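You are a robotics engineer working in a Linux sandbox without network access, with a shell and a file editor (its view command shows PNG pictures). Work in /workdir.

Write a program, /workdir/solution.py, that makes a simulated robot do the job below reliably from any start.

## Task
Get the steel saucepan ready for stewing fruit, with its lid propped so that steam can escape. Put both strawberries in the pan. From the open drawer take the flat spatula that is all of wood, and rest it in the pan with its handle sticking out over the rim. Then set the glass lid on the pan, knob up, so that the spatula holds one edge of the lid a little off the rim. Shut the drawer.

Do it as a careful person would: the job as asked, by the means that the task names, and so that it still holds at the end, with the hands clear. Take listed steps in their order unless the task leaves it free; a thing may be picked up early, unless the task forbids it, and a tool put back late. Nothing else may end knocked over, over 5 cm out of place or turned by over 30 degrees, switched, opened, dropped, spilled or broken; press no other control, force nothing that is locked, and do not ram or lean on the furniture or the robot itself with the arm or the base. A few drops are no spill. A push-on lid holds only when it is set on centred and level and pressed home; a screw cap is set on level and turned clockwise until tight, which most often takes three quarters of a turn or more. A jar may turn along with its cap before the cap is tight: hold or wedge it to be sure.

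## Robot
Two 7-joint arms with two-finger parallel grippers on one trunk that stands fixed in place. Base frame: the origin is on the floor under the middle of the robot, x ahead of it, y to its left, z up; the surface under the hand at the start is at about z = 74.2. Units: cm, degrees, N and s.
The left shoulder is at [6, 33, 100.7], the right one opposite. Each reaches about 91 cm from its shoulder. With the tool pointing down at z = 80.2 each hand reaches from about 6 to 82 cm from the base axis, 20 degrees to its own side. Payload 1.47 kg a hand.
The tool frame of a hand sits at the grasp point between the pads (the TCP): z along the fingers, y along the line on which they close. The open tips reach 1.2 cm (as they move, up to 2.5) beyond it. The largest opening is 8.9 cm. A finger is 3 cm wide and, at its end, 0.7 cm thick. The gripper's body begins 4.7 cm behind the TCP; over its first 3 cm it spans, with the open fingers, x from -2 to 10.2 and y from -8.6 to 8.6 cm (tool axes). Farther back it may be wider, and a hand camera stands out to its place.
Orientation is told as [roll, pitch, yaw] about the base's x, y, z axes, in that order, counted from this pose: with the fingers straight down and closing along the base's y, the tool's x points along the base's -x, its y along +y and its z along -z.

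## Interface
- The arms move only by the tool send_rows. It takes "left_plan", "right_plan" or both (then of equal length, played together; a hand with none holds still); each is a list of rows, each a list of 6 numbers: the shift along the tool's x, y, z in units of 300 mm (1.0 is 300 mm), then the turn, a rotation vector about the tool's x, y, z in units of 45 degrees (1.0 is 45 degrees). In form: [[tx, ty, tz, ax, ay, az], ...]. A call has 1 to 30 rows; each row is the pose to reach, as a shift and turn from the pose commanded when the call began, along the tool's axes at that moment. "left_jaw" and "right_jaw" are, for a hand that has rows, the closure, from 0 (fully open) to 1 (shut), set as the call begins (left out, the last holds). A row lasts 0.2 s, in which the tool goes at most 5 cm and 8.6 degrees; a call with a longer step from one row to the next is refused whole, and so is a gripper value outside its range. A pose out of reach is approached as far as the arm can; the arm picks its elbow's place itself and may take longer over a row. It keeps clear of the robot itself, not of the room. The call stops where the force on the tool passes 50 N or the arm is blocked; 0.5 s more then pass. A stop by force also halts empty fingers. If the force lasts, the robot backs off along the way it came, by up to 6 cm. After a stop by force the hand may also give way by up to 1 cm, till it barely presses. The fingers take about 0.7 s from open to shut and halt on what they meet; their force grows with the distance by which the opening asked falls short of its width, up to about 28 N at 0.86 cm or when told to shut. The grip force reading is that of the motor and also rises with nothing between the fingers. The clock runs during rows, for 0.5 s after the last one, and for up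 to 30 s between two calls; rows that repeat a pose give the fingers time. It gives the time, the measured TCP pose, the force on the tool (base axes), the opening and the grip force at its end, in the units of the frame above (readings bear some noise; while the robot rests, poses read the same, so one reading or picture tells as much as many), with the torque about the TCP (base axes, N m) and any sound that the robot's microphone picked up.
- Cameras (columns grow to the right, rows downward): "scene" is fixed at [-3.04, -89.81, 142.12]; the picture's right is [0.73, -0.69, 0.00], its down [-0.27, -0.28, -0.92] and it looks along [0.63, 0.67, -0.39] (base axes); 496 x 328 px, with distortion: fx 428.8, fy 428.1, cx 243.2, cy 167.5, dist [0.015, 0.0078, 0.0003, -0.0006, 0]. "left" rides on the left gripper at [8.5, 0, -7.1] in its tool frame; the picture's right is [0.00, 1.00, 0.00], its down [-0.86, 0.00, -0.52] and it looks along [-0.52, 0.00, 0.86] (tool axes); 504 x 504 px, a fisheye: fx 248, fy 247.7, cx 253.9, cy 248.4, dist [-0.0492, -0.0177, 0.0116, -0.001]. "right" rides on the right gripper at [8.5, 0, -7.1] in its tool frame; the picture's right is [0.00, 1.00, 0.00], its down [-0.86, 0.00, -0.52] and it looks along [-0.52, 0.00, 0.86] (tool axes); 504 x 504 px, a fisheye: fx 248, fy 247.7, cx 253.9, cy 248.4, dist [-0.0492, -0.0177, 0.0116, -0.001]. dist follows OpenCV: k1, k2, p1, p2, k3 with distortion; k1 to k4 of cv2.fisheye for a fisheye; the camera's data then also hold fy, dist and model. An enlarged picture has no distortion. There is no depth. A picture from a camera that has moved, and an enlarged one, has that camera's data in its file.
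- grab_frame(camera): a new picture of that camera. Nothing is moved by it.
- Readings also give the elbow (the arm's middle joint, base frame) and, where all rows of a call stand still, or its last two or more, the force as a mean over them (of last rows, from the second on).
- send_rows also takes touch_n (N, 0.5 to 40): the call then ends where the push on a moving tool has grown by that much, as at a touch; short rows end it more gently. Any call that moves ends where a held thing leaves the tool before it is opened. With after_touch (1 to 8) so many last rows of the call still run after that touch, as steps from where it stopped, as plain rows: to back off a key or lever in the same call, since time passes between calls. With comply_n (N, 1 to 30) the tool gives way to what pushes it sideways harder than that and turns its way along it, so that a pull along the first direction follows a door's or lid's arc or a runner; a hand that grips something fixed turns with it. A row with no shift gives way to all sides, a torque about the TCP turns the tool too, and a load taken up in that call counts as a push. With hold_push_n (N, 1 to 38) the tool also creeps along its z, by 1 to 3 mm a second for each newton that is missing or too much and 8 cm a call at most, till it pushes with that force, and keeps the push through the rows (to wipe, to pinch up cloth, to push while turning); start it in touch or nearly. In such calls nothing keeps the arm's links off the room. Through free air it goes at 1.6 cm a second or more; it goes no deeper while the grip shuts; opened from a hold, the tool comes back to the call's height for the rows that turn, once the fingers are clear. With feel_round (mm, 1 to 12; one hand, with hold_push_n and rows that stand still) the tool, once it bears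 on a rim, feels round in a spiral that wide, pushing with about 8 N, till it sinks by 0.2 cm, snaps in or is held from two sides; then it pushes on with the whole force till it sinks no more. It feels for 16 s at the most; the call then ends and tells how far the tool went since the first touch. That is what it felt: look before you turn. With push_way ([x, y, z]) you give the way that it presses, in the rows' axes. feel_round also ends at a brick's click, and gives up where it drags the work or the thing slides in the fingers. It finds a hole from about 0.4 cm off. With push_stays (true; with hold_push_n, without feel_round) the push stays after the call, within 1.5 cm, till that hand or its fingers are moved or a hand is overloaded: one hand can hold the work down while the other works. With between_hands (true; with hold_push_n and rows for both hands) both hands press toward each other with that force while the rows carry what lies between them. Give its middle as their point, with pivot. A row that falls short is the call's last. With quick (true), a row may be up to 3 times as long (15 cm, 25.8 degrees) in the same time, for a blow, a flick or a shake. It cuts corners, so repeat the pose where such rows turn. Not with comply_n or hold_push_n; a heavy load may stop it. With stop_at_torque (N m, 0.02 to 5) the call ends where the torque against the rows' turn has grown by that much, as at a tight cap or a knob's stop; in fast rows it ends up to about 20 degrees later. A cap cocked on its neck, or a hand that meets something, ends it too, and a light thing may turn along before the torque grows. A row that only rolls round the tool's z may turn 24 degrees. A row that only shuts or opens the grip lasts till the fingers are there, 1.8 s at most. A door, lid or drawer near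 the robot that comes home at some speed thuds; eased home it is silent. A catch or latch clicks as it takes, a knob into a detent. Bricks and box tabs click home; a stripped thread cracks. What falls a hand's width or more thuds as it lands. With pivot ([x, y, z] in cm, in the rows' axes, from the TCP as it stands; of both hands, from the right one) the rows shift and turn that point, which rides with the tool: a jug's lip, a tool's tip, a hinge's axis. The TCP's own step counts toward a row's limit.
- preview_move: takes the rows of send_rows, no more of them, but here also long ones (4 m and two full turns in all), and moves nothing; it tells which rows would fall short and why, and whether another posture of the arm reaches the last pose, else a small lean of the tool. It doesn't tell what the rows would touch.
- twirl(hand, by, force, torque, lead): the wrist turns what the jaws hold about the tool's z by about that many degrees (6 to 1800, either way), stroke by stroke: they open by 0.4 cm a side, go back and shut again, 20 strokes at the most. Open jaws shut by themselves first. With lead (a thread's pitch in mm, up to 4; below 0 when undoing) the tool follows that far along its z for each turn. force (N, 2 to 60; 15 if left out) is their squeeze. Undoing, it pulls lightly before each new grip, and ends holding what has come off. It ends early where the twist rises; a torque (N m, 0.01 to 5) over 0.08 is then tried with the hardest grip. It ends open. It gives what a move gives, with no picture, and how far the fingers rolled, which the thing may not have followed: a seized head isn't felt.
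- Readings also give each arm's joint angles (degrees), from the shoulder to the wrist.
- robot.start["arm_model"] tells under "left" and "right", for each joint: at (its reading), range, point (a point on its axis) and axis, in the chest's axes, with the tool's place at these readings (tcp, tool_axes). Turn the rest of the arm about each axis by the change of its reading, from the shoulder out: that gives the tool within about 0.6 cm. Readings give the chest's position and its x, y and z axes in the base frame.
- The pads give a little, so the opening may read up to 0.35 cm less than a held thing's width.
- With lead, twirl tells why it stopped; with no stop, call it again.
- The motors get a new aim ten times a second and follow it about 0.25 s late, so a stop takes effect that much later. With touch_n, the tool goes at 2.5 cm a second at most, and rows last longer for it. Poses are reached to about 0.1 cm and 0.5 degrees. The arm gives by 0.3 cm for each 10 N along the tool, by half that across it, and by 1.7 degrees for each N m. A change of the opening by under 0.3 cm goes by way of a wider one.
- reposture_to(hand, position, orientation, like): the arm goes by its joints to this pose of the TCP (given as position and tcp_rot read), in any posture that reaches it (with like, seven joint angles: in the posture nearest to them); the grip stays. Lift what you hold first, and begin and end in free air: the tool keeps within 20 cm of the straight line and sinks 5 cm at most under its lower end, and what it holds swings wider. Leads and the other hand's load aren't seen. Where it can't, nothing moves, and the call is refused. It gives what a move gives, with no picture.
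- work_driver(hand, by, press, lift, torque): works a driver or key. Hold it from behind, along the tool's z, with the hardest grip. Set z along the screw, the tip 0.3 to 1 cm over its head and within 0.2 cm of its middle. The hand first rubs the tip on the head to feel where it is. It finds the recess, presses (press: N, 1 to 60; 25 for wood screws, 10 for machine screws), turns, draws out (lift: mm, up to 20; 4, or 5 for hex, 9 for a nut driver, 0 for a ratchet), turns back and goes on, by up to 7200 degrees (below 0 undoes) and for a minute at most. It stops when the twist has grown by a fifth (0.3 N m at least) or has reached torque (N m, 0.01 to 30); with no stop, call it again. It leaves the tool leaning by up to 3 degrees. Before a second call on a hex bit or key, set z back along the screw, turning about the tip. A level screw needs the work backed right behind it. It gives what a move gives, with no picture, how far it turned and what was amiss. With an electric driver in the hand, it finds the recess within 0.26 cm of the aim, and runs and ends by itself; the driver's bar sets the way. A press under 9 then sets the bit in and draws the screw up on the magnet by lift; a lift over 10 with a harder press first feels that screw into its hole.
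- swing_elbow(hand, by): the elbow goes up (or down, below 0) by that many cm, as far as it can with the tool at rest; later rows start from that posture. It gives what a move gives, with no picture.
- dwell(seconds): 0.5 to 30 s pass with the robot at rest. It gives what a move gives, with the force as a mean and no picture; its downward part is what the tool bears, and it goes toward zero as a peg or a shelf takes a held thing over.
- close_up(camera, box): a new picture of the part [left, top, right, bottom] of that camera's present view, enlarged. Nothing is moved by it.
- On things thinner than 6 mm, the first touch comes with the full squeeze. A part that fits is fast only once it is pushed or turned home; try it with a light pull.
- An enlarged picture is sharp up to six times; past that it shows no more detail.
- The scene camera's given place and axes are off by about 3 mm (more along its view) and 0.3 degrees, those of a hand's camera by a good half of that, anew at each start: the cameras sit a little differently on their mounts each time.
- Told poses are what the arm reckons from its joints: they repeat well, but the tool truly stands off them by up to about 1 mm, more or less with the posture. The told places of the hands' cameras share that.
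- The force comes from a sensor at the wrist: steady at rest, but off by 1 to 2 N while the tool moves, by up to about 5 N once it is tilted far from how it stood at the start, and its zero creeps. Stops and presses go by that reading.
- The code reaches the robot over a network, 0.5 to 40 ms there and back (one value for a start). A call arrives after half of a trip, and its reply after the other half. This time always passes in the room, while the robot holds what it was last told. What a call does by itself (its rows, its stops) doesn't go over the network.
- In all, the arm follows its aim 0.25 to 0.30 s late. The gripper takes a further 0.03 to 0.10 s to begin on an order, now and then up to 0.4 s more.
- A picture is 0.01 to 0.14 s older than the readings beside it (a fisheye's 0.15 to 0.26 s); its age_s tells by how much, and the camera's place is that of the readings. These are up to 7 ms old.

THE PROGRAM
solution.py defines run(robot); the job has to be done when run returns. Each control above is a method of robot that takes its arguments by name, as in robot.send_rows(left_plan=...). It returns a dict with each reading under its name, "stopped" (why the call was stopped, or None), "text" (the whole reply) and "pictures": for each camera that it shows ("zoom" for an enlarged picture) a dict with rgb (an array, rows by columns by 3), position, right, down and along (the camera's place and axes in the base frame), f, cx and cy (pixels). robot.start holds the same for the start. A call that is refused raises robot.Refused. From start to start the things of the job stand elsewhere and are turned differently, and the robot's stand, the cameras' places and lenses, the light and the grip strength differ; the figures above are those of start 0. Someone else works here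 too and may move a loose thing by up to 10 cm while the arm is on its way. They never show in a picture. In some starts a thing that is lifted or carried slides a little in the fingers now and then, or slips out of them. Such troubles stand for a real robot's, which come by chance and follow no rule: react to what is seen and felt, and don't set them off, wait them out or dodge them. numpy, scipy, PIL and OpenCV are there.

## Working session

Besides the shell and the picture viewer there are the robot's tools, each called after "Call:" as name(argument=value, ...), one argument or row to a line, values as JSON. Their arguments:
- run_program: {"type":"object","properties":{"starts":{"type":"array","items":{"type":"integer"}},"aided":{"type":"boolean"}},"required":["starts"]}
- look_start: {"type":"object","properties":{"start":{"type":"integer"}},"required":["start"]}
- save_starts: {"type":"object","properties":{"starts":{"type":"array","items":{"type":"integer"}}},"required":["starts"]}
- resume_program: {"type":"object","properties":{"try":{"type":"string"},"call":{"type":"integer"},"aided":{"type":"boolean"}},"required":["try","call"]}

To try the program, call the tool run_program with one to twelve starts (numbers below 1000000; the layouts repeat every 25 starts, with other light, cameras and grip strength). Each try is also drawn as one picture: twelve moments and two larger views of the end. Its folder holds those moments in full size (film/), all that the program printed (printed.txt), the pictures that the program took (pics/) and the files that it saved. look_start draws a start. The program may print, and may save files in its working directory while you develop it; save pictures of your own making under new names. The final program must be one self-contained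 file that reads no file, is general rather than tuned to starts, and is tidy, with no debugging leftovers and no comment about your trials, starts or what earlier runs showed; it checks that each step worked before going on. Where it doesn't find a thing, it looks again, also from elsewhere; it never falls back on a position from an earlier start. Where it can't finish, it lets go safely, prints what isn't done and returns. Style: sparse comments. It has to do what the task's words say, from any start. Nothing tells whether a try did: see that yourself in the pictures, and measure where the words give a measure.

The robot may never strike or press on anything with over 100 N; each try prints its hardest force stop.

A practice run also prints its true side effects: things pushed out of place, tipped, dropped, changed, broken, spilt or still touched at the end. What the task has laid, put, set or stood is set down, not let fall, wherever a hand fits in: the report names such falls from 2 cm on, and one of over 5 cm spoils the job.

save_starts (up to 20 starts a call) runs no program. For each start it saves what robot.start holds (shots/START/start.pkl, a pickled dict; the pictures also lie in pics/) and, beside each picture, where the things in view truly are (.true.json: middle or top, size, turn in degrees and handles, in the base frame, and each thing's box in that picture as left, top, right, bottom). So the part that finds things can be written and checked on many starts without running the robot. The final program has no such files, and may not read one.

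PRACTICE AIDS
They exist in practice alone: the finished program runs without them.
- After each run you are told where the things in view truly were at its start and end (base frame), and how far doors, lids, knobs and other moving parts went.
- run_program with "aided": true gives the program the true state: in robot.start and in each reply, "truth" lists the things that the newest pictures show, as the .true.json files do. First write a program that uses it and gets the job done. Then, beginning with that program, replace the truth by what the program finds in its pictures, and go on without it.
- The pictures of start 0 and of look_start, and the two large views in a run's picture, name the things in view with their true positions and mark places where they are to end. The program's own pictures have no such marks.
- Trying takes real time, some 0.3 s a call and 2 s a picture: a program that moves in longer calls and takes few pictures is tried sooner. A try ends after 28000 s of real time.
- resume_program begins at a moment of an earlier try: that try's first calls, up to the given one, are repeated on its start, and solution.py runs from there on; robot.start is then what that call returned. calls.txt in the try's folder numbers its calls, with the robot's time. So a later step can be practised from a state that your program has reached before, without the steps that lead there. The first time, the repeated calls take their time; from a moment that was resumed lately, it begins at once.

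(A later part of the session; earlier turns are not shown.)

```bash
cd /workdir; cat src/e_job.py
```

```text
# ---------------------------------------------------------------- the job

class Job:
    """Each step looks at how things stand, makes one attempt, and raises Trouble unless it sees that it is done."""

    def __init__(self, robot):
        self.robot, self.room = robot, Room()
        self.arms = self.left, self.right = Arm(robot, "left", self.room), Arm(robot, "right", self.room)
        self.left.partner, self.right.partner = self.right, self.left
        self.sweeps = self.relays = 0
        self.spatula_lifted = False
        self.pan_view = None

    def complete(self, step):
        for _ in range(ATTEMPTS):
            try:
                step()
                return True
            except (Trouble, self.robot.Refused) as trouble:
                print(f"{step.__name__}: {trouble}")
                self.recover()
        return False

    def recover(self):
        """Puts back what the hands hold and lifts them clear."""
        for arm in self.arms:
            with suppress(Trouble, self.robot.Refused):
                self.lift_clear(arm)
                if arm.load:
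                    first, *rest = arm.load.way_back
                    arm.travel(first)
                    arm.feel(*rest, shift(-0.3 * Z) @ rest[-1], force=2)
                    arm.let_go(arm.width + 1.3)
                    self.lift_clear(arm)

    def lift_clear(self, arm):
        if arm.squeeze > 1 and not arm.load:
            arm.let_go(arm.width + 1.0)
        if self.room.front is not None and arm.clearance(arm.aim[None], arm.points())[0] < 3:
            arm.withdraw()

    # ------------------------------------------------------------ looking round

    def sweep(self):
        """Views of the whole counter and drawer from high above them, each time from other places."""
        ahead, aside = ((0, 0), (6, -7), (-5, 7))[self.sweeps % 3]
        self.sweeps += 1
        views = []
        if self.room.front is not None:
            for arm in self.arms:
                arm.park()
        for arm in self.arms:
            for x, y, lean in ((43, 14, 32), (56, 42, 30)):
                arm.move(tool_pose(vec(x + ahead, (y + aside) * arm.side, COUNTER_TOP + 30), 0, lean), width=0.5)
                views.append(arm.look())
            arm.move(arm.parking_pose())
        return views

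    def survey(self):
        room = self.room
        first_views = []
        if self.sweeps == 0:
            first_views = [arm.look() for arm in self.arms]
            for arm in sorted(self.arms, key=lambda arm: -arm.side * arm.aim[1, 3]):
                arm.move(shift(vec(40, 36 * arm.side, COUNTER_TOP + 31) - place_of(arm.aim)) @ arm.aim)
            for arm in self.arms:
                arm.face_forward()
        views = self.sweep()
        room.edge = needed(find_counter_edge(first_views + views), "the counter is not in sight")
        room.front, room.end = needed(find_drawer(first_views + views, room.edge), "the drawer is not in sight")
        room.clutter = Clutter(views, room)
        room.lid = needed(find_flat_lid(views, counter_grid(room, 0.7)), "the lid is not in sight")
        pan = needed(find_pan(views, counter_grid(room, 0.7)), "the pan is not in sight")
        room.pan, room.pan_handle = pan, needed(find_pan_handle(views, pan), "the pan's handle is not in sight")
        room.berries = find_all_berries(views, room)

    def relocate_pan(self, arm, view):
        """Finds the pan anew, if need be from elsewhere. Gives how far it is from where it was thought to be."""
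        room, views = self.room, []
        pan = find_pan([view], level_grid(room.pan, 1.4, 0.7))
        for swing in (40, -40, 0):
            if pan is None or len(views) < 2 and norm(pan - room.pan) > 1.3:
                views.append(arm.look_down_on(room.pan, swing))
                pan = find_pan(views, level_grid(room.pan, 14, 0.7))
        moved = needed(pan, "the pan is not in sight") - room.pan
        if norm(moved) > 1.3:
            room.pan_handle = needed(find_pan_handle(views, pan), "the pan's handle is not in sight")
            room.berries = [berry + moved * room.in_pan(berry) for berry in room.berries]
        room.pan = pan
        return norm(moved)

    # ------------------------------------------------------------ strawberries

    def put_berries_in(self):
        room = self.room
        for _ in range(3 * BERRY_COUNT):
            if len(room.berries) < BERRY_COUNT:
                arm = min(self.arms, key=lambda arm: norm(room.pan - arm.shoulder))
                views = self.sweep() + [arm.look_down_on(room.pan)]
                self.relocate_pan(arm, views[-1])
                room.berries = find_all_berries(views, room)
                if len(room.berries) < BERRY_COUNT:
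                    raise Trouble("a strawberry is not in sight")
            loose = [berry for berry in room.berries if not room.in_pan(berry)]
            if not loose:
                return
            self.move_berry(min(loose, key=lambda berry: norm(berry - self.left.shoulder)))
        raise Trouble("the strawberries do not stay in the pan")

    def move_berry(self, berry):
        """Puts it in the pan, or within reach of the other arm if that one gets deeper into the pan."""
        room = self.room
        others = [other for other in room.berries if other is not berry]
        arm = min(self.arms, key=lambda arm: norm(berry - arm.shoulder))
        arm.partner.park()
        view, room.berries = arm.look_down_on(berry), others
        berry, axis = needed(self.berry_near(view, berry), "the strawberry is gone")
        spatula_side = self.right.bearing(room.pan) + 180
        grips = {arm: plan_berry_grasp(arm, berry, axis)[2] for arm in self.arms}
        takers = [arm for arm in self.arms if grips[arm] < max(POOR_GRIP, grips[arm.partner])]
        releases = {arm: plan_berry_release(arm, 1.3 * Z, 3.9, spatula_side) for arm in self.arms}
        falls = {arm: max(release[1], 1.5) + 0.45 * (arm not in takers) + norm(berry - arm.shoulder) / 1000
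                 for arm, release in releases.items() if release}
        if not takers or not falls:
            raise Trouble("a strawberry or the pan is out of reach")
        putter = min(falls, key=falls.get)
        arm = putter if putter in takers else putter.partner
        with room.assuming(berries=others + [berry]):
            arm.partner.park()
        held = self.take_berry(arm, berry, axis)
        width = arm.width + 0.8
        way = None if arm is putter or self.relays >= 2 * BERRY_COUNT else plan_berry_relay(arm, held, axis, width)
        if way is None:
            for tolerance in (0.3, 0.7, 1.0, 1.3):
                way, _ = needed(plan_berry_release(arm, held, width, spatula_side), "the pan is out of reach")
                arm.travel(way[-1])
                if self.relocate_pan(arm, arm.look()) < tolerance:
                    break
            else:
                raise Trouble("the pan's place is not certain")
        else:
            self.relays += 1
        self.set_berry_down(arm, way, width)

    def set_berry_down(self, arm, way, width):
        room, spot = self.room, place_of(way[0])
        arm.travel(way[-1])
        if arm.feel(way[1], force=3) and not arm.is_at(way[1], 1.0):
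            raise Trouble("something is in the strawberry's way")
        arm.feel(way[0], force=1.5, speed=1.2)
        arm.let_go(width)
        arm.move(way[-1], speed=8)
        view = arm.look_down_on(room.pan if room.in_pan(spot) else spot)
        if room.in_pan(spot):
            self.relocate_pan(arm, view)
        room.berries = ([middle for middle, _ in find_berries(view, room) if norm((middle - spot)[:2]) < 14]
                        + [other for other in room.berries if norm((other - spot)[:2]) > 14])
        if len(room.berries) != BERRY_COUNT:
            room.berries = []

    def berry_near(self, view, spot):
        """Middle and axis of the loose berry that is nearest to the spot and not accounted for, or None."""
        loose = [(middle, axis) for middle, axis in find_berries(view, self.room)
                 if norm(middle - spot) < 13 and not self.room.in_pan(middle)
                 and all(norm(middle - other) > 2 for other in self.room.berries)]
        return min(loose, key=lambda found: norm(found[0] - spot), default=None)

    def take_berry(self, arm, berry, axis):
        """Gives the berry's place in the tool frame."""
        room = self.room
        for leeway in (1.0, 1.2, 1.4, 1.7, 2.0, 2.0):
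            pose, width, _ = plan_berry_grasp(arm, berry, axis)
            hover = backed_off(needed(pose, "no grip on the strawberry"), [7], 0.8)[0]
            with room.assuming(berries=room.berries + [berry]):
                arm.travel(hover, width)
            found = self.berry_near(arm.look(), berry)
            if found and norm(found[0] - berry) < 1.2 and abs(sin(found[1] - axis)) <= leeway ** 2 / 4:
                berry, pose = found[0], shift(found[0] - berry) @ pose
                arm.feel(*backed_off(pose, (5, 0), 0.8), force=2.5)
                found = self.berry_near(arm.look(), berry)
                if found and norm(found[0] - berry) < leeway and arm.is_at(pose, 0.5) and arm.pinch(4.3, 2.2):
                    held = apply(inverse(arm.aim), berry[None])[0]
                    arm.load = Load(held + 1.7 * np.array([X, -X, Z]), arm.width, backed_off(arm.aim, (4, 0), 0.8))
                    arm.back_off(4, 0.8)
                    return held
                arm.grip(width)
                arm.move(backed_off(pose, [7], 0.8)[0], speed=8)
                found = None
            berry, axis = found or needed(self.berry_near(arm.look_down_on(berry), berry), "the strawberry is gone")
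        raise Trouble("the strawberry could not be gripped")

    # ------------------------------------------------------------ spatula

    def watch_pan(self):
        """The left hand's view of the pan, from the side of the right hand's work."""
        pan = self.room.pan
        self.left.aim_camera(pan + 9 * Z, self.right.bearing(pan) + 90, 33, 25)
        return self.left.look()

    def check_load(self, find, points, grip):
        """Looks at the right hand's load over the pan. Gives the grip as it is now."""
        arm = self.right
        views = without_bright_colours([arm.look(), self.left.look()])
        if not pan_looks_the_same(self.pan_view, views[1], self.room.pan):
            raise Trouble("the pan has been moved")
        grip = needed(find(views, arm.pose, grip), "what the hand holds is not in sight")
        arm.load.points = apply(inverse(grip), points)
        return grip

    def look_for_spatula(self, spot, fallen):
        """One view serves while it lies flat; after a fall it takes three."""
        room, arm = self.room, self.right
        height = COUNTER_TOP if spot[0] > room.edge and spot[2] > COUNTER_UNDERSIDE else DRAWER_FLOOR
        views = []
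        for side in (0, 1, -1) if fallen else (0,):
            if height == COUNTER_TOP:
                views.append(arm.look_down_on(spot, 90 * side))
            else:
                place = vec(room.edge - 17 + 5 * abs(side), spot[1] + 8 * side, COUNTER_TOP + 10 + 4 * fallen)
                arm.travel(tool_pose(place, 0, 12 - 12 * abs(side)), 2.6)
                views.append(arm.look())
        flat = find_flat_spatula(views, room, spot, height)
        stray = find_stray_spatula(views, spot, height) if fallen else None
        if flat is None or stray is None:
            return stray if flat is None else flat
        same_thing = norm((ends_of(stray) - ends_of(flat)).mean(axis=0)) < 12
        return stray if same_thing and ends_of(stray)[:, 2].max() > height + 2.2 else flat

    def locate_spatula(self, near, fallen):
        """Looks where it was last, then along the drawer and along the counter."""
        room = self.room
        spots = [vec(room.edge + depth, room.end + beside, COUNTER_TOP)
                 for depth, beside in ((-9, 13), (-9, 33), (-9, 53), (12, 13), (12, -12), (12, 38))]
        if near is not None:
            spots = [near] + sorted(spots, key=lambda spot: norm((spot - near)[:2]))
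        for spot in spots:
            with suppress(Trouble):
                return needed(self.look_for_spatula(spot, fallen), "not there")
        raise Trouble("the spatula is not in sight")

    def spatula_rests(self):
        room, arm = self.room, self.right
        views = [arm.look_down_on(room.pan, 40), self.watch_pan()]
        self.relocate_pan(arm, views[0])
        room.spatula, self.pan_view = find_resting_spatula(views, room.pan), views[1]
        return room.spatula is not None

    def rest_spatula(self):
        room, arm = self.room, self.right
        fallen = self.spatula_lifted
        if fallen and self.spatula_rests():
            return
        self.pan_view = self.watch_pan()
        spatula = self.locate_spatula(arm.load_left_at if fallen else None, fallen)
        for _ in range(4):
            grip = self.take_spatula(spatula, fallen)
            way, cost = plan_spatula_rest(arm, grip)
            will_do = cost < 10 or way is not None and surface_under(spatula) == COUNTER_TOP
            pose = None if will_do else plan_spatula_regrip(arm, grip)
            if pose is None and way is not None:
                break
            self.lay_spatula_down(needed(pose, "no room to change the grip on the spatula"))
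            spatula, fallen = self.locate_spatula(arm.load_left_at, False), False
        else:
            raise Trouble("no grip on the spatula reaches the pan")
        for _ in range(4):
            arm.travel(way[-1])
            before, grip = grip, self.check_load(find_spatula_grip, spatula_points(), grip)
            if alike(before, grip, 0.7, 2):
                break
            way = needed(plan_spatula_rest(arm, grip)[0], "the spatula no longer reaches the pan")
        arm.travel(way[-1])
        arm.move(way[2], speed=7)
        arm.feel(way[1], shift(-1.5 * Z) @ way[0], force=1.5, speed=1.5)
        if not arm.is_at(way[0], 3.0, 10):
            raise Trouble("something is in the spatula's way")
        arm.let_go(3.0)
        room.spatula = arm.aim @ inverse(grip)
        arm.withdraw()
        if not self.spatula_rests():
            raise Trouble("the spatula does not rest in the pan")

    def take_spatula(self, spatula, fallen):
        """Gives the tool's pose in the spatula's frame."""
        leeway = 0.07
        for _ in range(6):
            grip = plan_spatula_grasp(self.right, spatula)
            if grip is None:
                self.slide_spatula(spatula)
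            elif (gripped := self.close_on_spatula(spatula, grip, leeway)) is not None:
                return self.lift_spatula(gripped)
            else:
                leeway += 0.04
            spatula = self.locate_spatula(place_of(spatula @ shift(SPATULA_LENGTH / 2 * X)), fallen)
        raise Trouble("the spatula could not be gripped")

    def close_on_spatula(self, spatula, grip, leeway):
        """Gives the pose in which it is gripped, or None if it is not where it was seen."""
        room, arm = self.room, self.right

        def sighting():
            now = find_spatula_again(arm.look(), room, spatula, leeway)
            return now if now is not None and alike(now @ grip, spatula @ grip, 1.2, 4) else None

        with room.assuming(spatula=spatula):
            arm.travel(backed_off(spatula @ grip, [7], 0.6)[0], 2.6)
        spatula = sighting()
        if spatula is None:
            return None
        deepest, near, high, hover = backed_off(spatula @ grip, (-0.6, 1.2, 5, 7), 0.6)
        if not arm.feel(high, near, force=2.5) and arm.feel(deepest, force=2.5, speed=1.2):
            arm.move(shift(0.08 * Z) @ arm.aim)
        if arm.is_at(spatula @ grip, 0.75) and sighting() is not None:
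            arm.grip(0, 2)
            if 0.8 < arm.width < 2.2:
                return spatula
            arm.grip(2.6)
        arm.move(hover, speed=8)
        return None

    def lift_spatula(self, spatula):
        arm = self.right
        grip = inverse(spatula) @ arm.aim
        if surface_under(spatula) == DRAWER_FLOOR:
            way = needed(plan_drawer_exit(arm, arm.aim, grip), "no way out of the drawer")
        else:
            way = list(backed_off(arm.aim, [4], 0.3))
        arm.load = Load(carried_spatula(grip), arm.width, way[::-1] + [arm.aim])
        self.spatula_lifted = True
        arm.move(*way, speed=9)
        return grip

    def slide_spatula(self, spatula):
        """Draws it, under the shut fingertips, away from the drawer's wall and out from under the counter."""
        arm = self.right
        if surface_under(spatula) != DRAWER_FLOOR or not lies_flat(spatula):
            raise Trouble("no grip on the spatula")
        pose, by = needed(plan_spatula_slide(arm, spatula), "the spatula is out of reach")
        deepest, near, above = backed_off(pose, (-0.7, 1.2, 12))
        arm.travel(above, 0.5)
        arm.feel(near, force=2.5)
        if arm.feel(deepest, force=2.5, speed=1.5) and arm.is_at(pose, 0.5):
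            stroke = interpolate([arm.aim, shift(by) @ arm.aim], 0.4, 2)
            arm.send([arm.aim] * 4 + list(stroke), hold_push_n=5, push_way=(-arm.aim[2, :3]).tolist())
            arm.aim = arm.pose
        arm.back_off(above[2, 3] - arm.aim[2, 3], 0.5)

    def lay_spatula_down(self, pose):
        arm = self.right
        arm.travel(shift(4 * Z) @ pose)
        arm.feel(shift(-0.6 * Z) @ pose, force=2, speed=1.8)
        arm.let_go(2.8)
        arm.back_off(6, 0.5)

    # ------------------------------------------------------------ lid

    def lid_target(self):
        room = self.room
        shaft = apply(room.spatula, vec(np.arange(10, SPATULA_LENGTH, 0.2), 0, 0)) - room.pan
        return propped_lid(room.pan, azimuth_of(shaft[abs(norm(shaft[:, :2]) - PAN_INNER).argmin()]))

    def lid_is_propped(self):
        room, target = self.room, self.lid_target()
        with room.assuming(lid=target):
            views = [self.right.look_down_on(room.pan, 40), self.watch_pan()]
        room.lid, spatula = find_raised_lid(views, target), find_resting_spatula(views, room.pan)
        if room.lid is None or spatula is None:
            return False
        room.spatula = spatula
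        return alike(room.lid, self.lid_target(), 1.3, 11)

    def locate_lid(self, near):
        room, arm = self.room, self.right
        for spot in (near, room.pan, near - 20 * Y):
            views = [arm.look_down_on(spot, swing) for swing in (0, 90, -90)]
            lid = find_flat_lid(views, level_grid(spot, 32, 0.7))
            if lid is not None or (lid := find_stray_lid(views, spot)) is not None:
                return lid
        return needed(find_flat_lid(self.sweep(), counter_grid(room, 0.7)), "the lid is not in sight")

    def prop_lid(self):
        room, arm = self.room, self.right
        if room.lid is None:
            if self.lid_is_propped():
                return
            room.lid = self.locate_lid(arm.load_left_at)
            if not room.in_pan(place_of(room.lid)):
                room.spatula = None
        if room.spatula is None:
            self.rest_spatula()
        grip = self.take_lid()
        for _ in range(4):
            way = needed(plan_lid_rest(arm, grip, self.lid_target()), "the lid does not reach the pan")
            arm.travel(way[-1])
            before, grip = grip, self.check_load(find_lid_grip, lid_points(), grip)
            if alike(before, grip, 0.3, 2):
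                break
        arm.feel(*way[-2:0:-1], shift(-1.5 * Z) @ way[0], force=2.5, speed=1.5)
        if not arm.is_at(way[0], 2.0):
            raise Trouble("something is in the lid's way")
        arm.let_go(6.0)
        room.lid = arm.aim @ inverse(grip)
        arm.withdraw()
        if not self.lid_is_propped():
            raise Trouble("the lid does not lie as it should")

    def take_lid(self):
        """Gives the tool's pose in the lid's frame."""
        room, arm = self.room, self.right

        def lid_stays(tolerance):
            if room.lid[2, 3] == COUNTER_TOP:
                seen = find_flat_lid([arm.look()], level_grid(place_of(room.lid), 1.4, 0.7))
            else:
                seen = find_raised_lid([arm.look(), self.left.look()], room.lid)
            if seen is None or not alike(seen @ grip, room.lid @ grip, tolerance, 8):
                return False
            room.lid = seen
            return True

        for _ in range(4):
            lid = room.lid
            with room.assuming(lid=None):
                grip = needed(plan_lid_grasp(arm, lid, self.lid_target()), "no grip on the lid")
            arm.travel(backed_off(room.lid @ grip, [7], 0.7)[0], 6.5)
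            if lid_stays(1.2):
                high, pose, hover = backed_off(room.lid @ grip, (5, 0, 7), 0.7)
                arm.feel(high, pose, force=3)
                if arm.is_at(pose, 0.5) and lid_stays(0.7):
                    arm.grip(0, 2)
                    if abs(arm.width - 2 * KNOB_RADIUS) < 0.5:
                        grip, room.lid = inverse(room.lid) @ pose, None
                        grip = grip @ shift(apply(inverse(grip), KNOB_HEIGHT * Z[None])[0] * Y)
                        arm.load = Load(apply(inverse(grip), lid_points()), arm.width, backed_off(pose, (3, 0), 0))
                        arm.back_off(3, 0)
                        return grip
                    arm.grip(6.5)
                arm.move(hover, speed=8)
            room.lid = self.locate_lid(place_of(room.lid))
        raise Trouble("the lid could not be gripped")

    # ------------------------------------------------------------ drawer

    def shut_drawer(self):
        room, arm = self.room, self.right
        y = np.clip(arm.shoulder[1] + 30, room.end + 10, room.end + DRAWER_WIDTH - 10)
        shut = room.edge + FRONT_SETBACK

        def fingertips_at(x):
            tips = vec(x, y, DRAWER_FRONT_TOP - 3.5)
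            nearness = np.interp(x, (shut - 32, shut - 10), (0, 1))
            return tool_pose(tips, 0.5 * (1 - nearness) * arm.bearing(tips), 12 + 43 * nearness) @ shift(-2.5 * Z)

        self.left.park()
        start = fingertips_at(room.front - 4.5)
        arm.travel(backed_off(start, [7], 0.3)[0], 0.5)
        if arm.feel(start, force=5):
            room.front -= 2
            raise Trouble("the hand met something in front of the drawer")
        if not arm.feel(*map(fingertips_at, np.linspace(room.front - 4, shut - 3, 8)), force=15):
            arm.feel(fingertips_at(shut + 1), force=5, speed=1.2)
        room.front = apply(arm.pose, hand_parts(0.5)[0])[:, 0].max()
        arm.back_off(8, 1)
        if room.front < shut - 1.0:
            raise Trouble("the drawer stopped short")


def run(robot):
    job = Job(robot)
    steps = [(job.survey, "finding the things"), (job.put_berries_in, "both strawberries in the pan"),
             (job.rest_spatula, "spatula resting in the pan"), (job.prop_lid, "lid propped on the spatula"),
             (job.shut_drawer, "drawer shut")]
    while steps and job.complete(steps[0][0]):
        steps.pop(0)
    if job.room.front is not None:
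        for arm in job.arms:
            with suppress(Trouble, robot.Refused):
                arm.park()
    print("Not done: " + "; ".join(name for _, name in steps) if steps else "Done.")
```

```bash
cd /workdir; cat src/c_arm.py
```

```text
# ---------------------------------------------------------------- arms

class Load:
    """What a hand carries: its points in the tool frame, its width and the way back to where it lay."""

    def __init__(self, points, width, way_back):
        self.points, self.width, self.way_back = points, width, way_back


class Arm:
    def __init__(self, robot, name, room):
        self.robot, self.name, self.room = robot, name, room
        self.side = 1 if name == "left" else -1
        self.shoulder = np.add(robot.start["chest position"], robot.start["arm_model"][name]["point"][0])
        self.partner = self.load = self.load_left_at = None
        self.read(robot.start)
        self.aim = self.pose

    def read(self, reply):
        name = self.name
        roll, pitch, yaw = reply[name + "_tcp_rot"]
        self.pose = shift(reply[name + "_position"]) @ turn(Z, yaw) @ turn(Y, pitch) @ turn(X, roll) @ turn(Y, 180)
        self.width, self.squeeze = reply[name + "_gripper_width"], reply[name + "_grip_force"]
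        self.joints = reply[name + "_joint angles"]

    def wait(self, seconds=0.5):
        self.read(self.robot.dwell(seconds=seconds))

    def bearing(self, point):
        return azimuth_of(point - self.shoulder)

    def posture(self, poses):
        """Wrist, elbow, and the turn of the last joint, with the elbow up."""
        along = poses[..., :3, 2]
        flange = place_of(poses) - HAND_LENGTH * along
        outward = unit((place_of(poses) - self.shoulder) * (1, 1, 0))
        out = unit(outward - dot(outward, along)[..., None] * along)
        wrist = flange - WRIST_OFFSET * out
        span, line = norm(wrist - self.shoulder), unit(wrist - self.shoulder)
        up = unit(Z - line[..., 2:] * line)
        angle = np.arccos(np.clip((FOREARM ** 2 + span ** 2 - UPPER_ARM ** 2) / (2 * FOREARM * span), -1, 1))
        elbow = wrist - FOREARM * (np.cos(angle)[..., None] * line - np.sin(angle)[..., None] * up)
        twist = np.degrees(np.arccos(np.clip(dot(out, poses[..., :3, 0]), -1, 1)))
        return wrist, elbow, twist

    def slack(self, poses):
        """How far within the arm's range the poses are; below zero they are outside it."""
        wrist, _, twist = self.posture(poses)
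        stretch = UPPER_ARM + FOREARM - 0.7 - norm(wrist - self.shoulder)
        fold = norm((wrist - self.shoulder) * (1, 1, 0)) - 17 + np.clip(wrist[..., 2] - self.shoulder[2] - 10, 0, 8)
        return np.minimum(np.minimum(stretch, fold), (135 - twist) / 5)

    def rods(self):
        """Ends and radius of the rods that stand for the hand and the forearm."""
        wrist, elbow, _ = self.posture(self.pose)
        knuckles, flange = apply(self.pose, vec((3, 0), 0, (-5, -HAND_LENGTH)))
        return (knuckles, flange, 8.5), (wrist, elbow, 7.5)

    def clearance(self, poses, points):
        """Least gap of the given tool points and of the arm's links to the room and to the other arm."""
        wrist, elbow, _ = self.posture(poses)
        neck = apply(poses, vec(0, 0, (-19, -HAND_LENGTH)))
        links = np.stack([wrist + part * (elbow - wrist) for part in (0, 0.2, 0.4, 0.6, 0.8)], axis=-2)
        centres = np.concatenate([apply(poses, points), neck, links], axis=-2)
        gaps = np.min([self.room.gap(centres)] + [rod_gap(centres, *rod) for rod in self.partner.rods()], axis=0)
        return (gaps - np.repeat((0, 5.5, 7.5), (len(points), 2, 5))).min(axis=-1)

    def cheapest(self, ways, cost, points, margin):
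        """Index of the cheapest of the ways (each a few poses) that is in reach and clear, or None."""
        slack = self.slack(ways).min(axis=1)
        order = np.argsort(cost + 2 * np.clip(2.5 - slack, 0, None))
        order = order[slack[order] > 0]
        for first in range(0, len(order), 60):
            batch = order[first:first + 60]
            for stage in range(ways.shape[1]):
                if len(batch):
                    batch = batch[self.clearance(ways[batch, stage], points) > margin]
            if len(batch):
                return batch[0]
        return None

    def rows(self, poses):
        steps = (difference(self.aim, pose) for pose in poses)
        return [np.concatenate([move / 30, twist / 45]).tolist() for move, twist in steps]

    def send(self, poses, width=None, **options):
        """Plays up to 30 poses as rows. Gives the reason if the arm stopped on the way."""
        if width is not None:
            options[self.name + "_jaw"] = float(np.clip(1 - width / OPENING, 0, 1))
        reply = self.robot.send_rows(**{self.name + "_plan": self.rows(poses)}, **options)
        self.read(reply)
        if reply["stopped"] and "touch_n" not in options:
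            self.wait()
        self.aim = poses[-1] if not reply["stopped"] and self.is_at(poses[-1], 0.4, 2.0) else self.pose
        return reply["stopped"] and reply["text"]

    def follow(self, way, width=None, **options):
        """True at the end of the way, False if the hand met something before."""
        for _ in range(len(way) // 30 + 4):
            stop = self.send(way[:30], width, **options)
            if self.load and not self.holds_load():
                self.unload()
                raise Trouble(f"the {self.name} hand lost what it held")
            if stop and "left the tool" not in stop:
                return False
            done = 1 + np.argmin(norm(apply(way - self.aim, 20 * np.eye(3))).sum(axis=1)) if stop else 30
            if not self.is_at(way[:done][-1], 1.0, 4.0) and not stop:
                raise Trouble(f"the {self.name} arm did not reach its goal")
            if done >= len(way) and not stop:
                return True
            way = interpolate([self.aim, *way[min(done, len(way) - 1):]], 4.9, 8.4)
        return False

    def is_at(self, pose, distance=0.35, angle=1.5):
        return alike(self.pose, pose, distance, angle)

    def move(self, *poses, speed=20.0, width=None):
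        if not self.follow(interpolate([self.aim, *poses], speed / 5, min(8.0, 3 + speed / 4)), width):
            raise Trouble(f"the {self.name} arm was stopped on its way")

    def feel(self, *poses, force, speed=2.4):
        """Creeps through the poses. True if something was touched."""
        return not self.follow(interpolate([self.aim, *poses], speed / 5, 2.0), touch_n=force)

    def back_off(self, distance, slant):
        self.move(backed_off(self.aim, [distance], slant)[0], speed=8)

    def withdraw(self):
        """Draws the hand back from what it is close to, on the freest way that is within reach."""
        here, distances = shift(place_of(self.aim)), np.array([1.0, 3.0, 6.0])
        across = heading(self.bearing(place_of(self.aim)) - 90)
        ways = np.array([shift(place_of(backed_off(self.aim, distances, slant))) @ turn(across, leaning * distances)
                         @ inverse(here) @ self.aim for leaning in (0, 1.5, 3) for slant in (0, 0.5, 1)])
        merit = np.minimum(self.clearance(ways, self.points()), 2) + 5 * np.minimum(self.slack(ways) - 0.5, 0)
        self.move(ways[np.argmax(merit.sum(axis=1) - 0.05 * np.arange(len(ways))), -1], speed=8)

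    def grip(self, width, rows=1):
        return self.send([self.aim] * rows, width)

    def felt_squeeze(self):
        """Root mean square of a few readings, more when in doubt: a light touch shows mostly in their scatter."""
        squares = [self.squeeze ** 2]
        while len(squares) < 3 or len(squares) < 7 and 0.15 < np.sqrt(np.mean(squares)) < 0.3:
            self.wait()
            squares.append(self.squeeze ** 2)
        return np.sqrt(np.mean(squares))

    def pinch(self, widest, narrowest):
        """Grips soft fruit, which a blow would dent: small steps up to the first touch, then one steady squeeze."""
        asked, step = widest, 0.12
        for _ in range(40):
            before = self.width
            touched = self.grip(asked) or asked < before < self.width - 0.05
            squeeze = self.felt_squeeze()
            if self.width < narrowest:
                break
            if min(squeeze, self.squeeze) > 2.2:
                return True
            step = 0.12 if self.width < before - 0.02 else min(step + 0.03, 0.21)
            asked = self.width - (0.45 - 0.03 * squeeze if squeeze > 0.21 or touched else step)
        return False

    def holds_load(self):
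        return (self.squeeze > 2 or self.felt_squeeze() > 0.45) and self.width > 0.6 * self.load.width

    def unload(self):
        if self.load:
            self.load_left_at = apply(self.pose, self.load.points).mean(axis=0)
        self.load = None

    def let_go(self, width):
        self.unload()
        self.grip(width, 3)

    def can_follow(self, poses):
        reply = self.robot.preview_move(**{self.name + "_plan": self.rows(poses)})
        return "fall short" not in reply["text"]

    def points(self, width=None):
        hand = hand_points(max(self.width, width or 0))
        return np.vstack([hand, self.load.points]) if self.load else hand

    def routes(self, goal):
        """Ways to the goal, the most direct first."""
        def over(pose, rise, distance=0.0, swing=180.0):
            height = max(self.aim[2, 3], goal[2, 3]) + rise
            return shift((height - pose[2, 3]) * Z + distance * heading(self.bearing(place_of(pose)) + swing)) @ pose

        yield [goal]
        for rise, first, last in sorted(zip(*grid((0, 3, 6, 10, 15, 22), (0, 5, 12), (0, 5, 12))), key=sum):
            yield [over(self.aim, rise, first), over(goal, rise, last), goal]
        for distance, swing, rise in zip(*grid((4, 8, 12), (180, 135, -135, 90, -90), (0, 4))):
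            high = over(self.aim, rise, distance, swing)
            yield [shift((self.aim[2, 3] - high[2, 3]) * Z) @ high, high, over(goal, rise), goal]

    def pose_at(self, joints):
        model = self.robot.start["arm_model"][self.name]
        pose, tool = shift(self.robot.start["chest position"]), shift(model["tcp"])
        tool[:3, :3] = np.transpose(model["tool_axes"])
        for point, axis, angle in zip(model["point"], model["axis"], np.subtract(joints, model["at"])):
            pose = pose @ shift(point) @ turn(np.array(axis), angle) @ inverse(shift(point))
        return pose @ tool

    def reposture(self, pose, joints):
        angles = Rotation.from_matrix((pose @ turn(Y, 180))[:3, :3]).as_euler("xyz", degrees=True)
        self.read(self.robot.reposture_to(hand=self.name, position=place_of(pose).tolist(),
                                          orientation=angles.tolist(), like=list(map(float, joints))))
        self.aim = pose if self.is_at(pose) else self.pose

    def legs(self, route):
        """The route, cut in two just before the wrist passes through the straight."""
        way = interpolate([self.aim, *route], 2.5, 5.0)
        wrist, elbow, _ = self.posture(way)
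        bend = np.degrees(np.arcsin(unit(wrist - elbow)[:, 2]) - np.arcsin(np.clip(way[:, 2, 2], -1, 1)))
        if bend[0] < 17 or bend[-1] > 4:
            return [route]
        return np.split(way, [np.flatnonzero(bend > 12)[-1] + 1])

    def square_forearm(self):
        """A wrist that passes through the straight with the forearm rolled aside leaves it rolled right over."""
        swing, lift, roll, elbow, forearm, wrist, twist = self.joints
        if abs(wrist) < 22 and 15 < abs(forearm) < 90:
            with suppress(self.robot.Refused):
                self.reposture(self.aim, (swing + roll, lift, 0, elbow, 0, wrist, twist + forearm))

    def unwind(self):
        """Brings back a forearm that is rolled over, which takes room."""
        if abs(self.joints[4]) < 90 or self.joints[5] > 0:
            return
        self.send(interpolate([self.aim, shift(max(0, COUNTER_TOP + 22 - self.aim[2, 3]) * Z) @ self.aim], 2, 5))
        easy = (wrap(self.joints[0] + self.joints[2]), -30, 0, 110, 0, 45, 0)
        for joints in np.linspace(self.joints, easy, 6)[1:]:
            if self.clearance(self.pose_at(joints)[None], self.points())[0] < 4:
                raise Trouble(f"no room to unwind the {self.name} arm")
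            self.reposture(self.pose_at(joints), joints)

    def travel(self, goal, width=None):
        """Goes to the goal round whatever stands in the way."""
        if width is None and self.is_at(goal, 0.25):
            return
        self.unwind()
        points = self.points(width)
        ends = np.array([self.aim, goal])
        end_gaps, end_slack = self.clearance(ends, points), min(0, self.slack(ends).min())
        for margin in (2.5, 1.2):
            for route in self.routes(goal):
                way = interpolate([self.aim, *route], 1.5, 5.0)
                if self.slack(way).min() < end_slack - 0.3:
                    continue
                from_ends = norm(place_of(way)[:, None] - place_of(ends))
                least = np.minimum(margin, (end_gaps - 0.4 + 0.15 * from_ends).min(axis=1))
                if (self.clearance(way, points) > least).all() and self.can_follow(route):
                    for leg in self.legs(route):
                        self.move(*leg, speed=14.0 if self.load else 22.0, width=width)
                        self.square_forearm()
                    return
        raise Trouble(f"no free way for the {self.name} arm")

    def face_forward(self):
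        """Rolls the wrist to the middle of its range, which brings the camera to the far side."""
        axis = self.robot.start["arm_model"][self.name]["axis"][6]
        angle = -self.joints[6] * np.sign(axis[2])
        here = shift(place_of(self.aim))
        steps = [here @ turn(Z, part * angle) @ inverse(here) @ self.aim for part in (0, 0.5, 1)]
        self.move(*steps[1:], width=0.5)

    def parking_pose(self):
        return tool_pose(vec(40, 46 * self.side, COUNTER_TOP + 27), 20 * self.side, 10)

    def park(self):
        if not self.is_at(self.parking_pose(), 2.0, 5.0):
            self.travel(self.parking_pose())

    def look(self):
        """Pictures lag behind the readings, so the arm has to be at rest for a moment first."""
        self.wait()
        picture = self.robot.grab_frame(camera=self.name)["pictures"][self.name]
        return View(picture, [apply(self.pose, part) for part in hand_parts(self.width)[:7]])

    def aim_camera(self, point, azimuth, distance, height):
        """Aims it at the point from about that far toward the azimuth and that much higher."""
        turned, farther, swing, lean, roll = grid((0, -15, 15), (0, 4, 8, -4, 14, -10, 22), np.arange(-60, 61, 15),
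                                                  np.arange(0, 61, 7.5), (0, -15, 15, -30, 30))
        camera = point + (distance + farther)[:, None] * heading(azimuth + turned) + height * Z
        poses = tool_pose(camera, self.bearing(camera) + swing, lean, roll) @ shift(-CAMERA_PLACE)
        aside = norm(poses[:, :3, :3] @ CLEAREST_SIGHT - unit(point - camera))
        cost = 12 * aside + abs(turned) / 10 + abs(farther) / 3 + (swing / 45) ** 2 + (roll / 25) ** 2
        self.travel(poses[needed(self.cheapest(poses[:, None], cost, self.points(), 3), "no place to look from")])

    def look_down_on(self, point, swing=0.0):
        self.aim_camera(vec(point[0], point[1], COUNTER_TOP + 4), self.bearing(point) + 180 + swing, 9, 29)
        return self.look()
```

```bash
cd /workdir; cat src/a_geom.py
```

```text
"""Strawberries into the saucepan, wooden spatula over its rim, lid propped on that, drawer shut.

Lengths are in cm and angles in degrees. A pose is a 4 x 4 matrix in the base frame.
"""
from contextlib import contextmanager, suppress
from copy import copy
from functools import lru_cache, partial
from itertools import combinations, product

import cv2
import numpy as np
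from numpy.linalg import inv as inverse
from scipy import ndimage
from scipy.spatial.transform import Rotation

X, Y, Z = np.eye(3)
ATTEMPTS = 8

# Kitchen
COUNTER_TOP, COUNTER_UNDERSIDE = 91.0, 86.8
DRAWER_FLOOR, DRAWER_WALL_TOP, DRAWER_FRONT_TOP = 74.2, 83.5, 86.5
DRAWER_WIDTH, FRONT_THICKNESS, FRONT_SETBACK = 78.2, 2.1, 1.6

# Things
RIM_TOP, PAN_FLOOR = COUNTER_TOP + 9.25, COUNTER_TOP + 0.4
PAN_OUTER, PAN_INNER, PAN_HANDLE_END = 8.85, 8.25, 25.5
LID_RADIUS, LID_BAND_HEIGHT, KNOB_RADIUS, KNOB_HEIGHT = 9.0, 1.0, 2.05, 5.2
BERRY_COUNT, BERRY_RADIUS = 2, 1.55
SPATULA_LENGTH, SHAFT_RADIUS = 29.7, 0.55
SPATULA_OUTLINE = ((0, 0.5, 4.0, 5.5, 7.0, 8.0, 24.0, 27.5, 29.0, 29.7),
                   (2.3, 2.75, 2.8, 2.1, 0.8, 0.6, 0.6, 0.9, 0.85, 0.4))

# Robot
OPENING = 8.87
UPPER_ARM, FOREARM = 29.77, 35.12
HAND_LENGTH, WRIST_OFFSET = 24.68, 7.62
CAMERA_PLACE, CLEAREST_SIGHT = np.array([8.5, 0, -7.1]), np.array([-0.225, 0, 0.974])


class Trouble(Exception):
    """A step did not go as planned."""


def needed(value, complaint):
    if value is None:
        raise Trouble(complaint)
    return value


# ---------------------------------------------------------------- geometry

def norm(v):
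    return np.linalg.norm(v, axis=-1)


def unit(v):
    return v / (norm(v)[..., None] + 1e-9)


def dot(a, b):
    return np.sum(a * b, axis=-1)


def vec(*parts):
    return np.stack(np.broadcast_arrays(*parts), axis=-1).astype(float)


def wrap(angle):
    return (angle + 180) % 360 - 180


def sin(angle):
    return np.sin(np.radians(angle))


def cos(angle):
    return np.cos(np.radians(angle))


def heading(azimuth):
    return vec(cos(azimuth), sin(azimuth), 0)


def azimuth_of(v):
    return np.degrees(np.arctan2(v[..., 1], v[..., 0]))


def grid(*axes):
    return [a.ravel().astype(float) for a in np.meshgrid(*axes, indexing="ij")]


def shift(v):
    v = np.asarray(v, float)
    pose = np.tile(np.eye(4), v.shape[:-1] + (1, 1))
    pose[..., :3, 3] = v
    return pose


def turn(axis, angle):
    vectors = np.radians(np.asarray(angle, float))[..., None] * axis
    pose = shift(np.zeros_like(vectors))
    pose[..., :3, :3] = Rotation.from_rotvec(vectors).as_matrix()
    return pose


def place_of(pose):
    return pose[..., :3, 3]


def apply(pose, points):
    return points @ np.swapaxes(pose[..., :3, :3], -1, -2) + pose[..., None, :3, 3]


def difference(a, b):
    """Shift and rotation vector that lead from pose a to pose b, in a's axes."""
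    step = inverse(a) @ b
    return place_of(step), Rotation.from_matrix(step[:3, :3]).as_rotvec(degrees=True)


def alike(a, b, distance, angle):
    move, twist = difference(a, b)
    return norm(move) < distance and norm(twist) < angle


def interpolate(poses, step, step_angle):
    """Poses along the given way, without its first."""
    way = []
    for a, b in zip(poses, poses[1:]):
        move, twist = difference(a, b)
        count = int(max(1, np.ceil(norm(move) / step), np.ceil(norm(twist) / step_angle)))
        part = np.arange(1, count + 1) / count
        way.extend(a @ shift(part[:, None] * move) @ turn(twist, part))
    return np.array(way)


def tool_pose(place, azimuth, lean=0.0, roll=0.0):
    """Tool with its camera side toward the azimuth, the fingers leaning that way from straight down."""
    return shift(place) @ turn(Z, azimuth) @ turn(Y, -np.asarray(lean)) @ turn(X, 180 + np.asarray(roll))


def block(low, high, spacing=1.0):
    """Points on the faces of a box."""
    axes = [np.linspace(a, b, int(np.ceil((b - a) / spacing)) + 1) for a, b in zip(low, high)]
    points = vec(*grid(*axes))
    return points[(np.isclose(points, low) | np.isclose(points, high)).any(axis=1)]


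def ring(radius, height, count):
    return radius * heading(np.arange(count) * 360 / count) + height * Z


def fingertip_reach(width):
    return np.interp(width, (2.0, 3.4, 4.4, 6.0, 7.5, OPENING), (2.5, 2.45, 2.35, 2.1, 1.7, 1.2))


def hand_parts(width):
    """Surface points of the convex parts of a hand, in the tool frame."""
    half, tip = width / 2, fingertip_reach(width)
    openings = (0, 1.84, 3.43, 4.4, OPENING)
    knuckle = vec(0, np.interp(width, openings, (5.2, 6.0, 6.8, 7.2, 8.7)),
                  np.interp(width, openings, (-3.7, -4.1, -4.6, -5.0, -6.8)))
    link = np.vstack([np.linspace(vec(0, half + 1.5, tip - 4.4), knuckle, 6),
                      np.linspace(knuckle, vec(0, 5.0, knuckle[2] - 2.8), 4)])
    finger = [block((-1.5, half, tip - 4.5), (1.5, half + 0.7, tip), 1.5),
              block((-0.8, half + 0.7, tip - 5.0), (0.8, half + 1.35, tip - 1.0), 2.0),
              np.vstack([link + 0.7 * X, link - 0.7 * X])]
    around = np.arange(0, 360, 15)
    body = [vec(middle + thick * np.sign(cos(around)) * abs(cos(around)) ** 0.5,
                wide * np.sign(sin(around)) * abs(sin(around)) ** 0.5, z)
            for z, middle, thick, wide in np.linspace((-4.7, 0.3, 2.4, 5.2), (-15.5, 0, 3.8, 4.6), 10)]
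    return finger + [part * (1, -1, 1) for part in finger] + [
        np.vstack(body),
        block((-5.8, -1.7, -12.0), (-3.4, 1.7, -8.1), 1.3),
        block((7.4, -1.4, -10.0), (11.0, 1.4, -6.6), 1.8)]


@lru_cache(maxsize=None)
def hand_points(width):
    return np.vstack(hand_parts(width))


def spatula_points():
    """Spatula frame: origin at the blade's end, x toward the handle, z off the blade's face."""
    along = np.linspace(0, SPATULA_LENGTH, 31)
    half = np.interp(along, *SPATULA_OUTLINE)
    return np.vstack([vec(along, side * half, 0) for side in (-1, 0, 1)])


def ends_of(spatula):
    return apply(spatula, vec((0, SPATULA_LENGTH), 0, 0))


def surface_under(spatula):
    return DRAWER_FLOOR if ends_of(spatula)[:, 2].min() < COUNTER_UNDERSIDE else COUNTER_TOP


def lies_flat(spatula):
    return np.allclose(ends_of(spatula)[:, 2], surface_under(spatula) + SHAFT_RADIUS, atol=0.1)


def resting_spatula(pan, azimuth, tip_radius=6.9, skew=0.0, tip_height=0.0):
    """Pose of the spatula with its blade in the pan and its shaft on the rim at the azimuth."""
    run, rise = tip_radius + PAN_INNER + 0.1, RIM_TOP - PAN_FLOOR - 0.2 - np.abs(tip_height)
    slope = np.degrees(np.arctan2(rise, run) + SHAFT_RADIUS / np.hypot(rise, run))
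    on_rim = vec(pan[0], pan[1], RIM_TOP) + (PAN_INNER + 0.1) * heading(azimuth)
    return shift(on_rim) @ turn(Z, azimuth + skew) @ shift(vec(-run, 0, -rise)) @ turn(Y, -slope)


def lid_points():
    """Lid frame: origin in the middle of its lowest edge, z through the knob."""
    return np.vstack([ring(LID_RADIUS, LID_BAND_HEIGHT, 48), ring(8.0, 0, 48), ring(4.0, 1.0, 16)])


def box_gap(points, low, high):
    outside = np.maximum(np.subtract(low, points), np.subtract(points, high))
    return norm(np.maximum(outside, 0)) + np.minimum(outside.max(axis=-1), 0)


def tube_gap(points, centre, inner, outer, bottom, top):
    radial = vec(norm(points[..., :2] - centre[:2]), points[..., 2])
    return box_gap(radial, (inner, bottom), (outer, top))


def rod_gap(points, a, b, radius):
    part = np.clip(dot(points - a, b - a) / dot(b - a, b - a), 0, 1)
    return norm(points - a - part[..., None] * (b - a)) - radius


class Room:
    """Where things were last seen, and how far points are from them."""

    def __init__(self):
        self.edge = None          # x of the counter's front edge
        self.front = None         # x of the drawer front's outer face
        self.end = None           # y of the drawer front's right end
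        self.pan = None
        self.pan_handle = None    # azimuth
        self.lid = None           # pose; None while it is in a hand
        self.spatula = None       # likewise
        self.berries = []
        self.clutter = None       # map of the distance to other things on the counter

    @contextmanager
    def assuming(self, **things):
        before = {name: getattr(self, name) for name in things}
        vars(self).update(things)
        try:
            yield
        finally:
            vars(self).update(before)

    def gap(self, points):
        """Distance to the nearest thing; what things stand on counts as a little lower than it is."""
        far, sunk = 1e3, 0.6
        edge, front, right, left = self.edge, self.front, self.end, self.end + DRAWER_WIDTH
        boxes = [((edge, -far, COUNTER_UNDERSIDE), (far, far, COUNTER_TOP - sunk)),
                 ((edge + 4, -far, DRAWER_WALL_TOP + 0.5), (far, far, COUNTER_UNDERSIDE)),
                 ((front, right, 70), (front + FRONT_THICKNESS, left, DRAWER_FRONT_TOP)),
                 ((front + 1, right + 2.9, 70), (front + 3.2, left - 2.9, DRAWER_WALL_TOP)),
                 ((front + 1, right + 2.9, 70), (far, right + 4.1, DRAWER_WALL_TOP)),
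                 ((front + 1, left - 5, 70), (far, left - 2, DRAWER_WALL_TOP)),
                 ((front + 1, right + 2.9, 70), (far, left - 2.9, DRAWER_FLOOR - sunk))]
        if points[..., 2].min() > COUNTER_TOP:
            boxes = boxes[:1] + boxes[2:3]
        gaps = [box_gap(points, *box) for box in boxes]
        if self.pan is not None:
            out = heading(self.pan_handle)
            gaps.append(tube_gap(points, self.pan, PAN_INNER, PAN_OUTER, COUNTER_TOP, RIM_TOP))
            gaps.append(rod_gap(points, self.pan + 10 * out + 7.6 * Z,
                                self.pan + (PAN_HANDLE_END - 1) * out + 8.8 * Z, 1.3))
        if self.lid is not None:
            lid = place_of(self.lid)
            gaps.append(tube_gap(points, lid, -far, LID_RADIUS, lid[2] - 1, lid[2] + 2.2))
            gaps.append(tube_gap(points, lid, -far, KNOB_RADIUS, lid[2], lid[2] + 5.8))
        if self.spatula is not None:
            tip, neck, end = apply(self.spatula, vec((1.5, 5, SPATULA_LENGTH), 0, 0))
            gaps += [rod_gap(points, neck, end, 0.8), rod_gap(points, tip, neck, 2.0)]
        gaps += [norm(points - berry) - 1.7 for berry in self.berries]
        return np.min(gaps, axis=0)

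    def level_gap(self, points):
        """Distance to the pan, its handle and the lid, as seen from above."""
        flat, pan, out = points * (1, 1, 0), self.pan * (1, 1, 0), heading(self.pan_handle)
        gaps = [norm(flat - pan) - PAN_OUTER, rod_gap(flat, pan, pan + PAN_HANDLE_END * out, 1.3)]
        if self.lid is not None:
            gaps.append(norm(flat - place_of(self.lid) * (1, 1, 0)) - LID_RADIUS)
        return np.min(gaps, axis=0)

    def in_pan(self, point):
        return norm((point - self.pan)[:2]) < PAN_INNER

    def room_at(self, points):
        """Level distance to the other things on the counter."""
        return np.full(points.shape[:-1], 20.0) if self.clutter is None else self.clutter.at(points)
```

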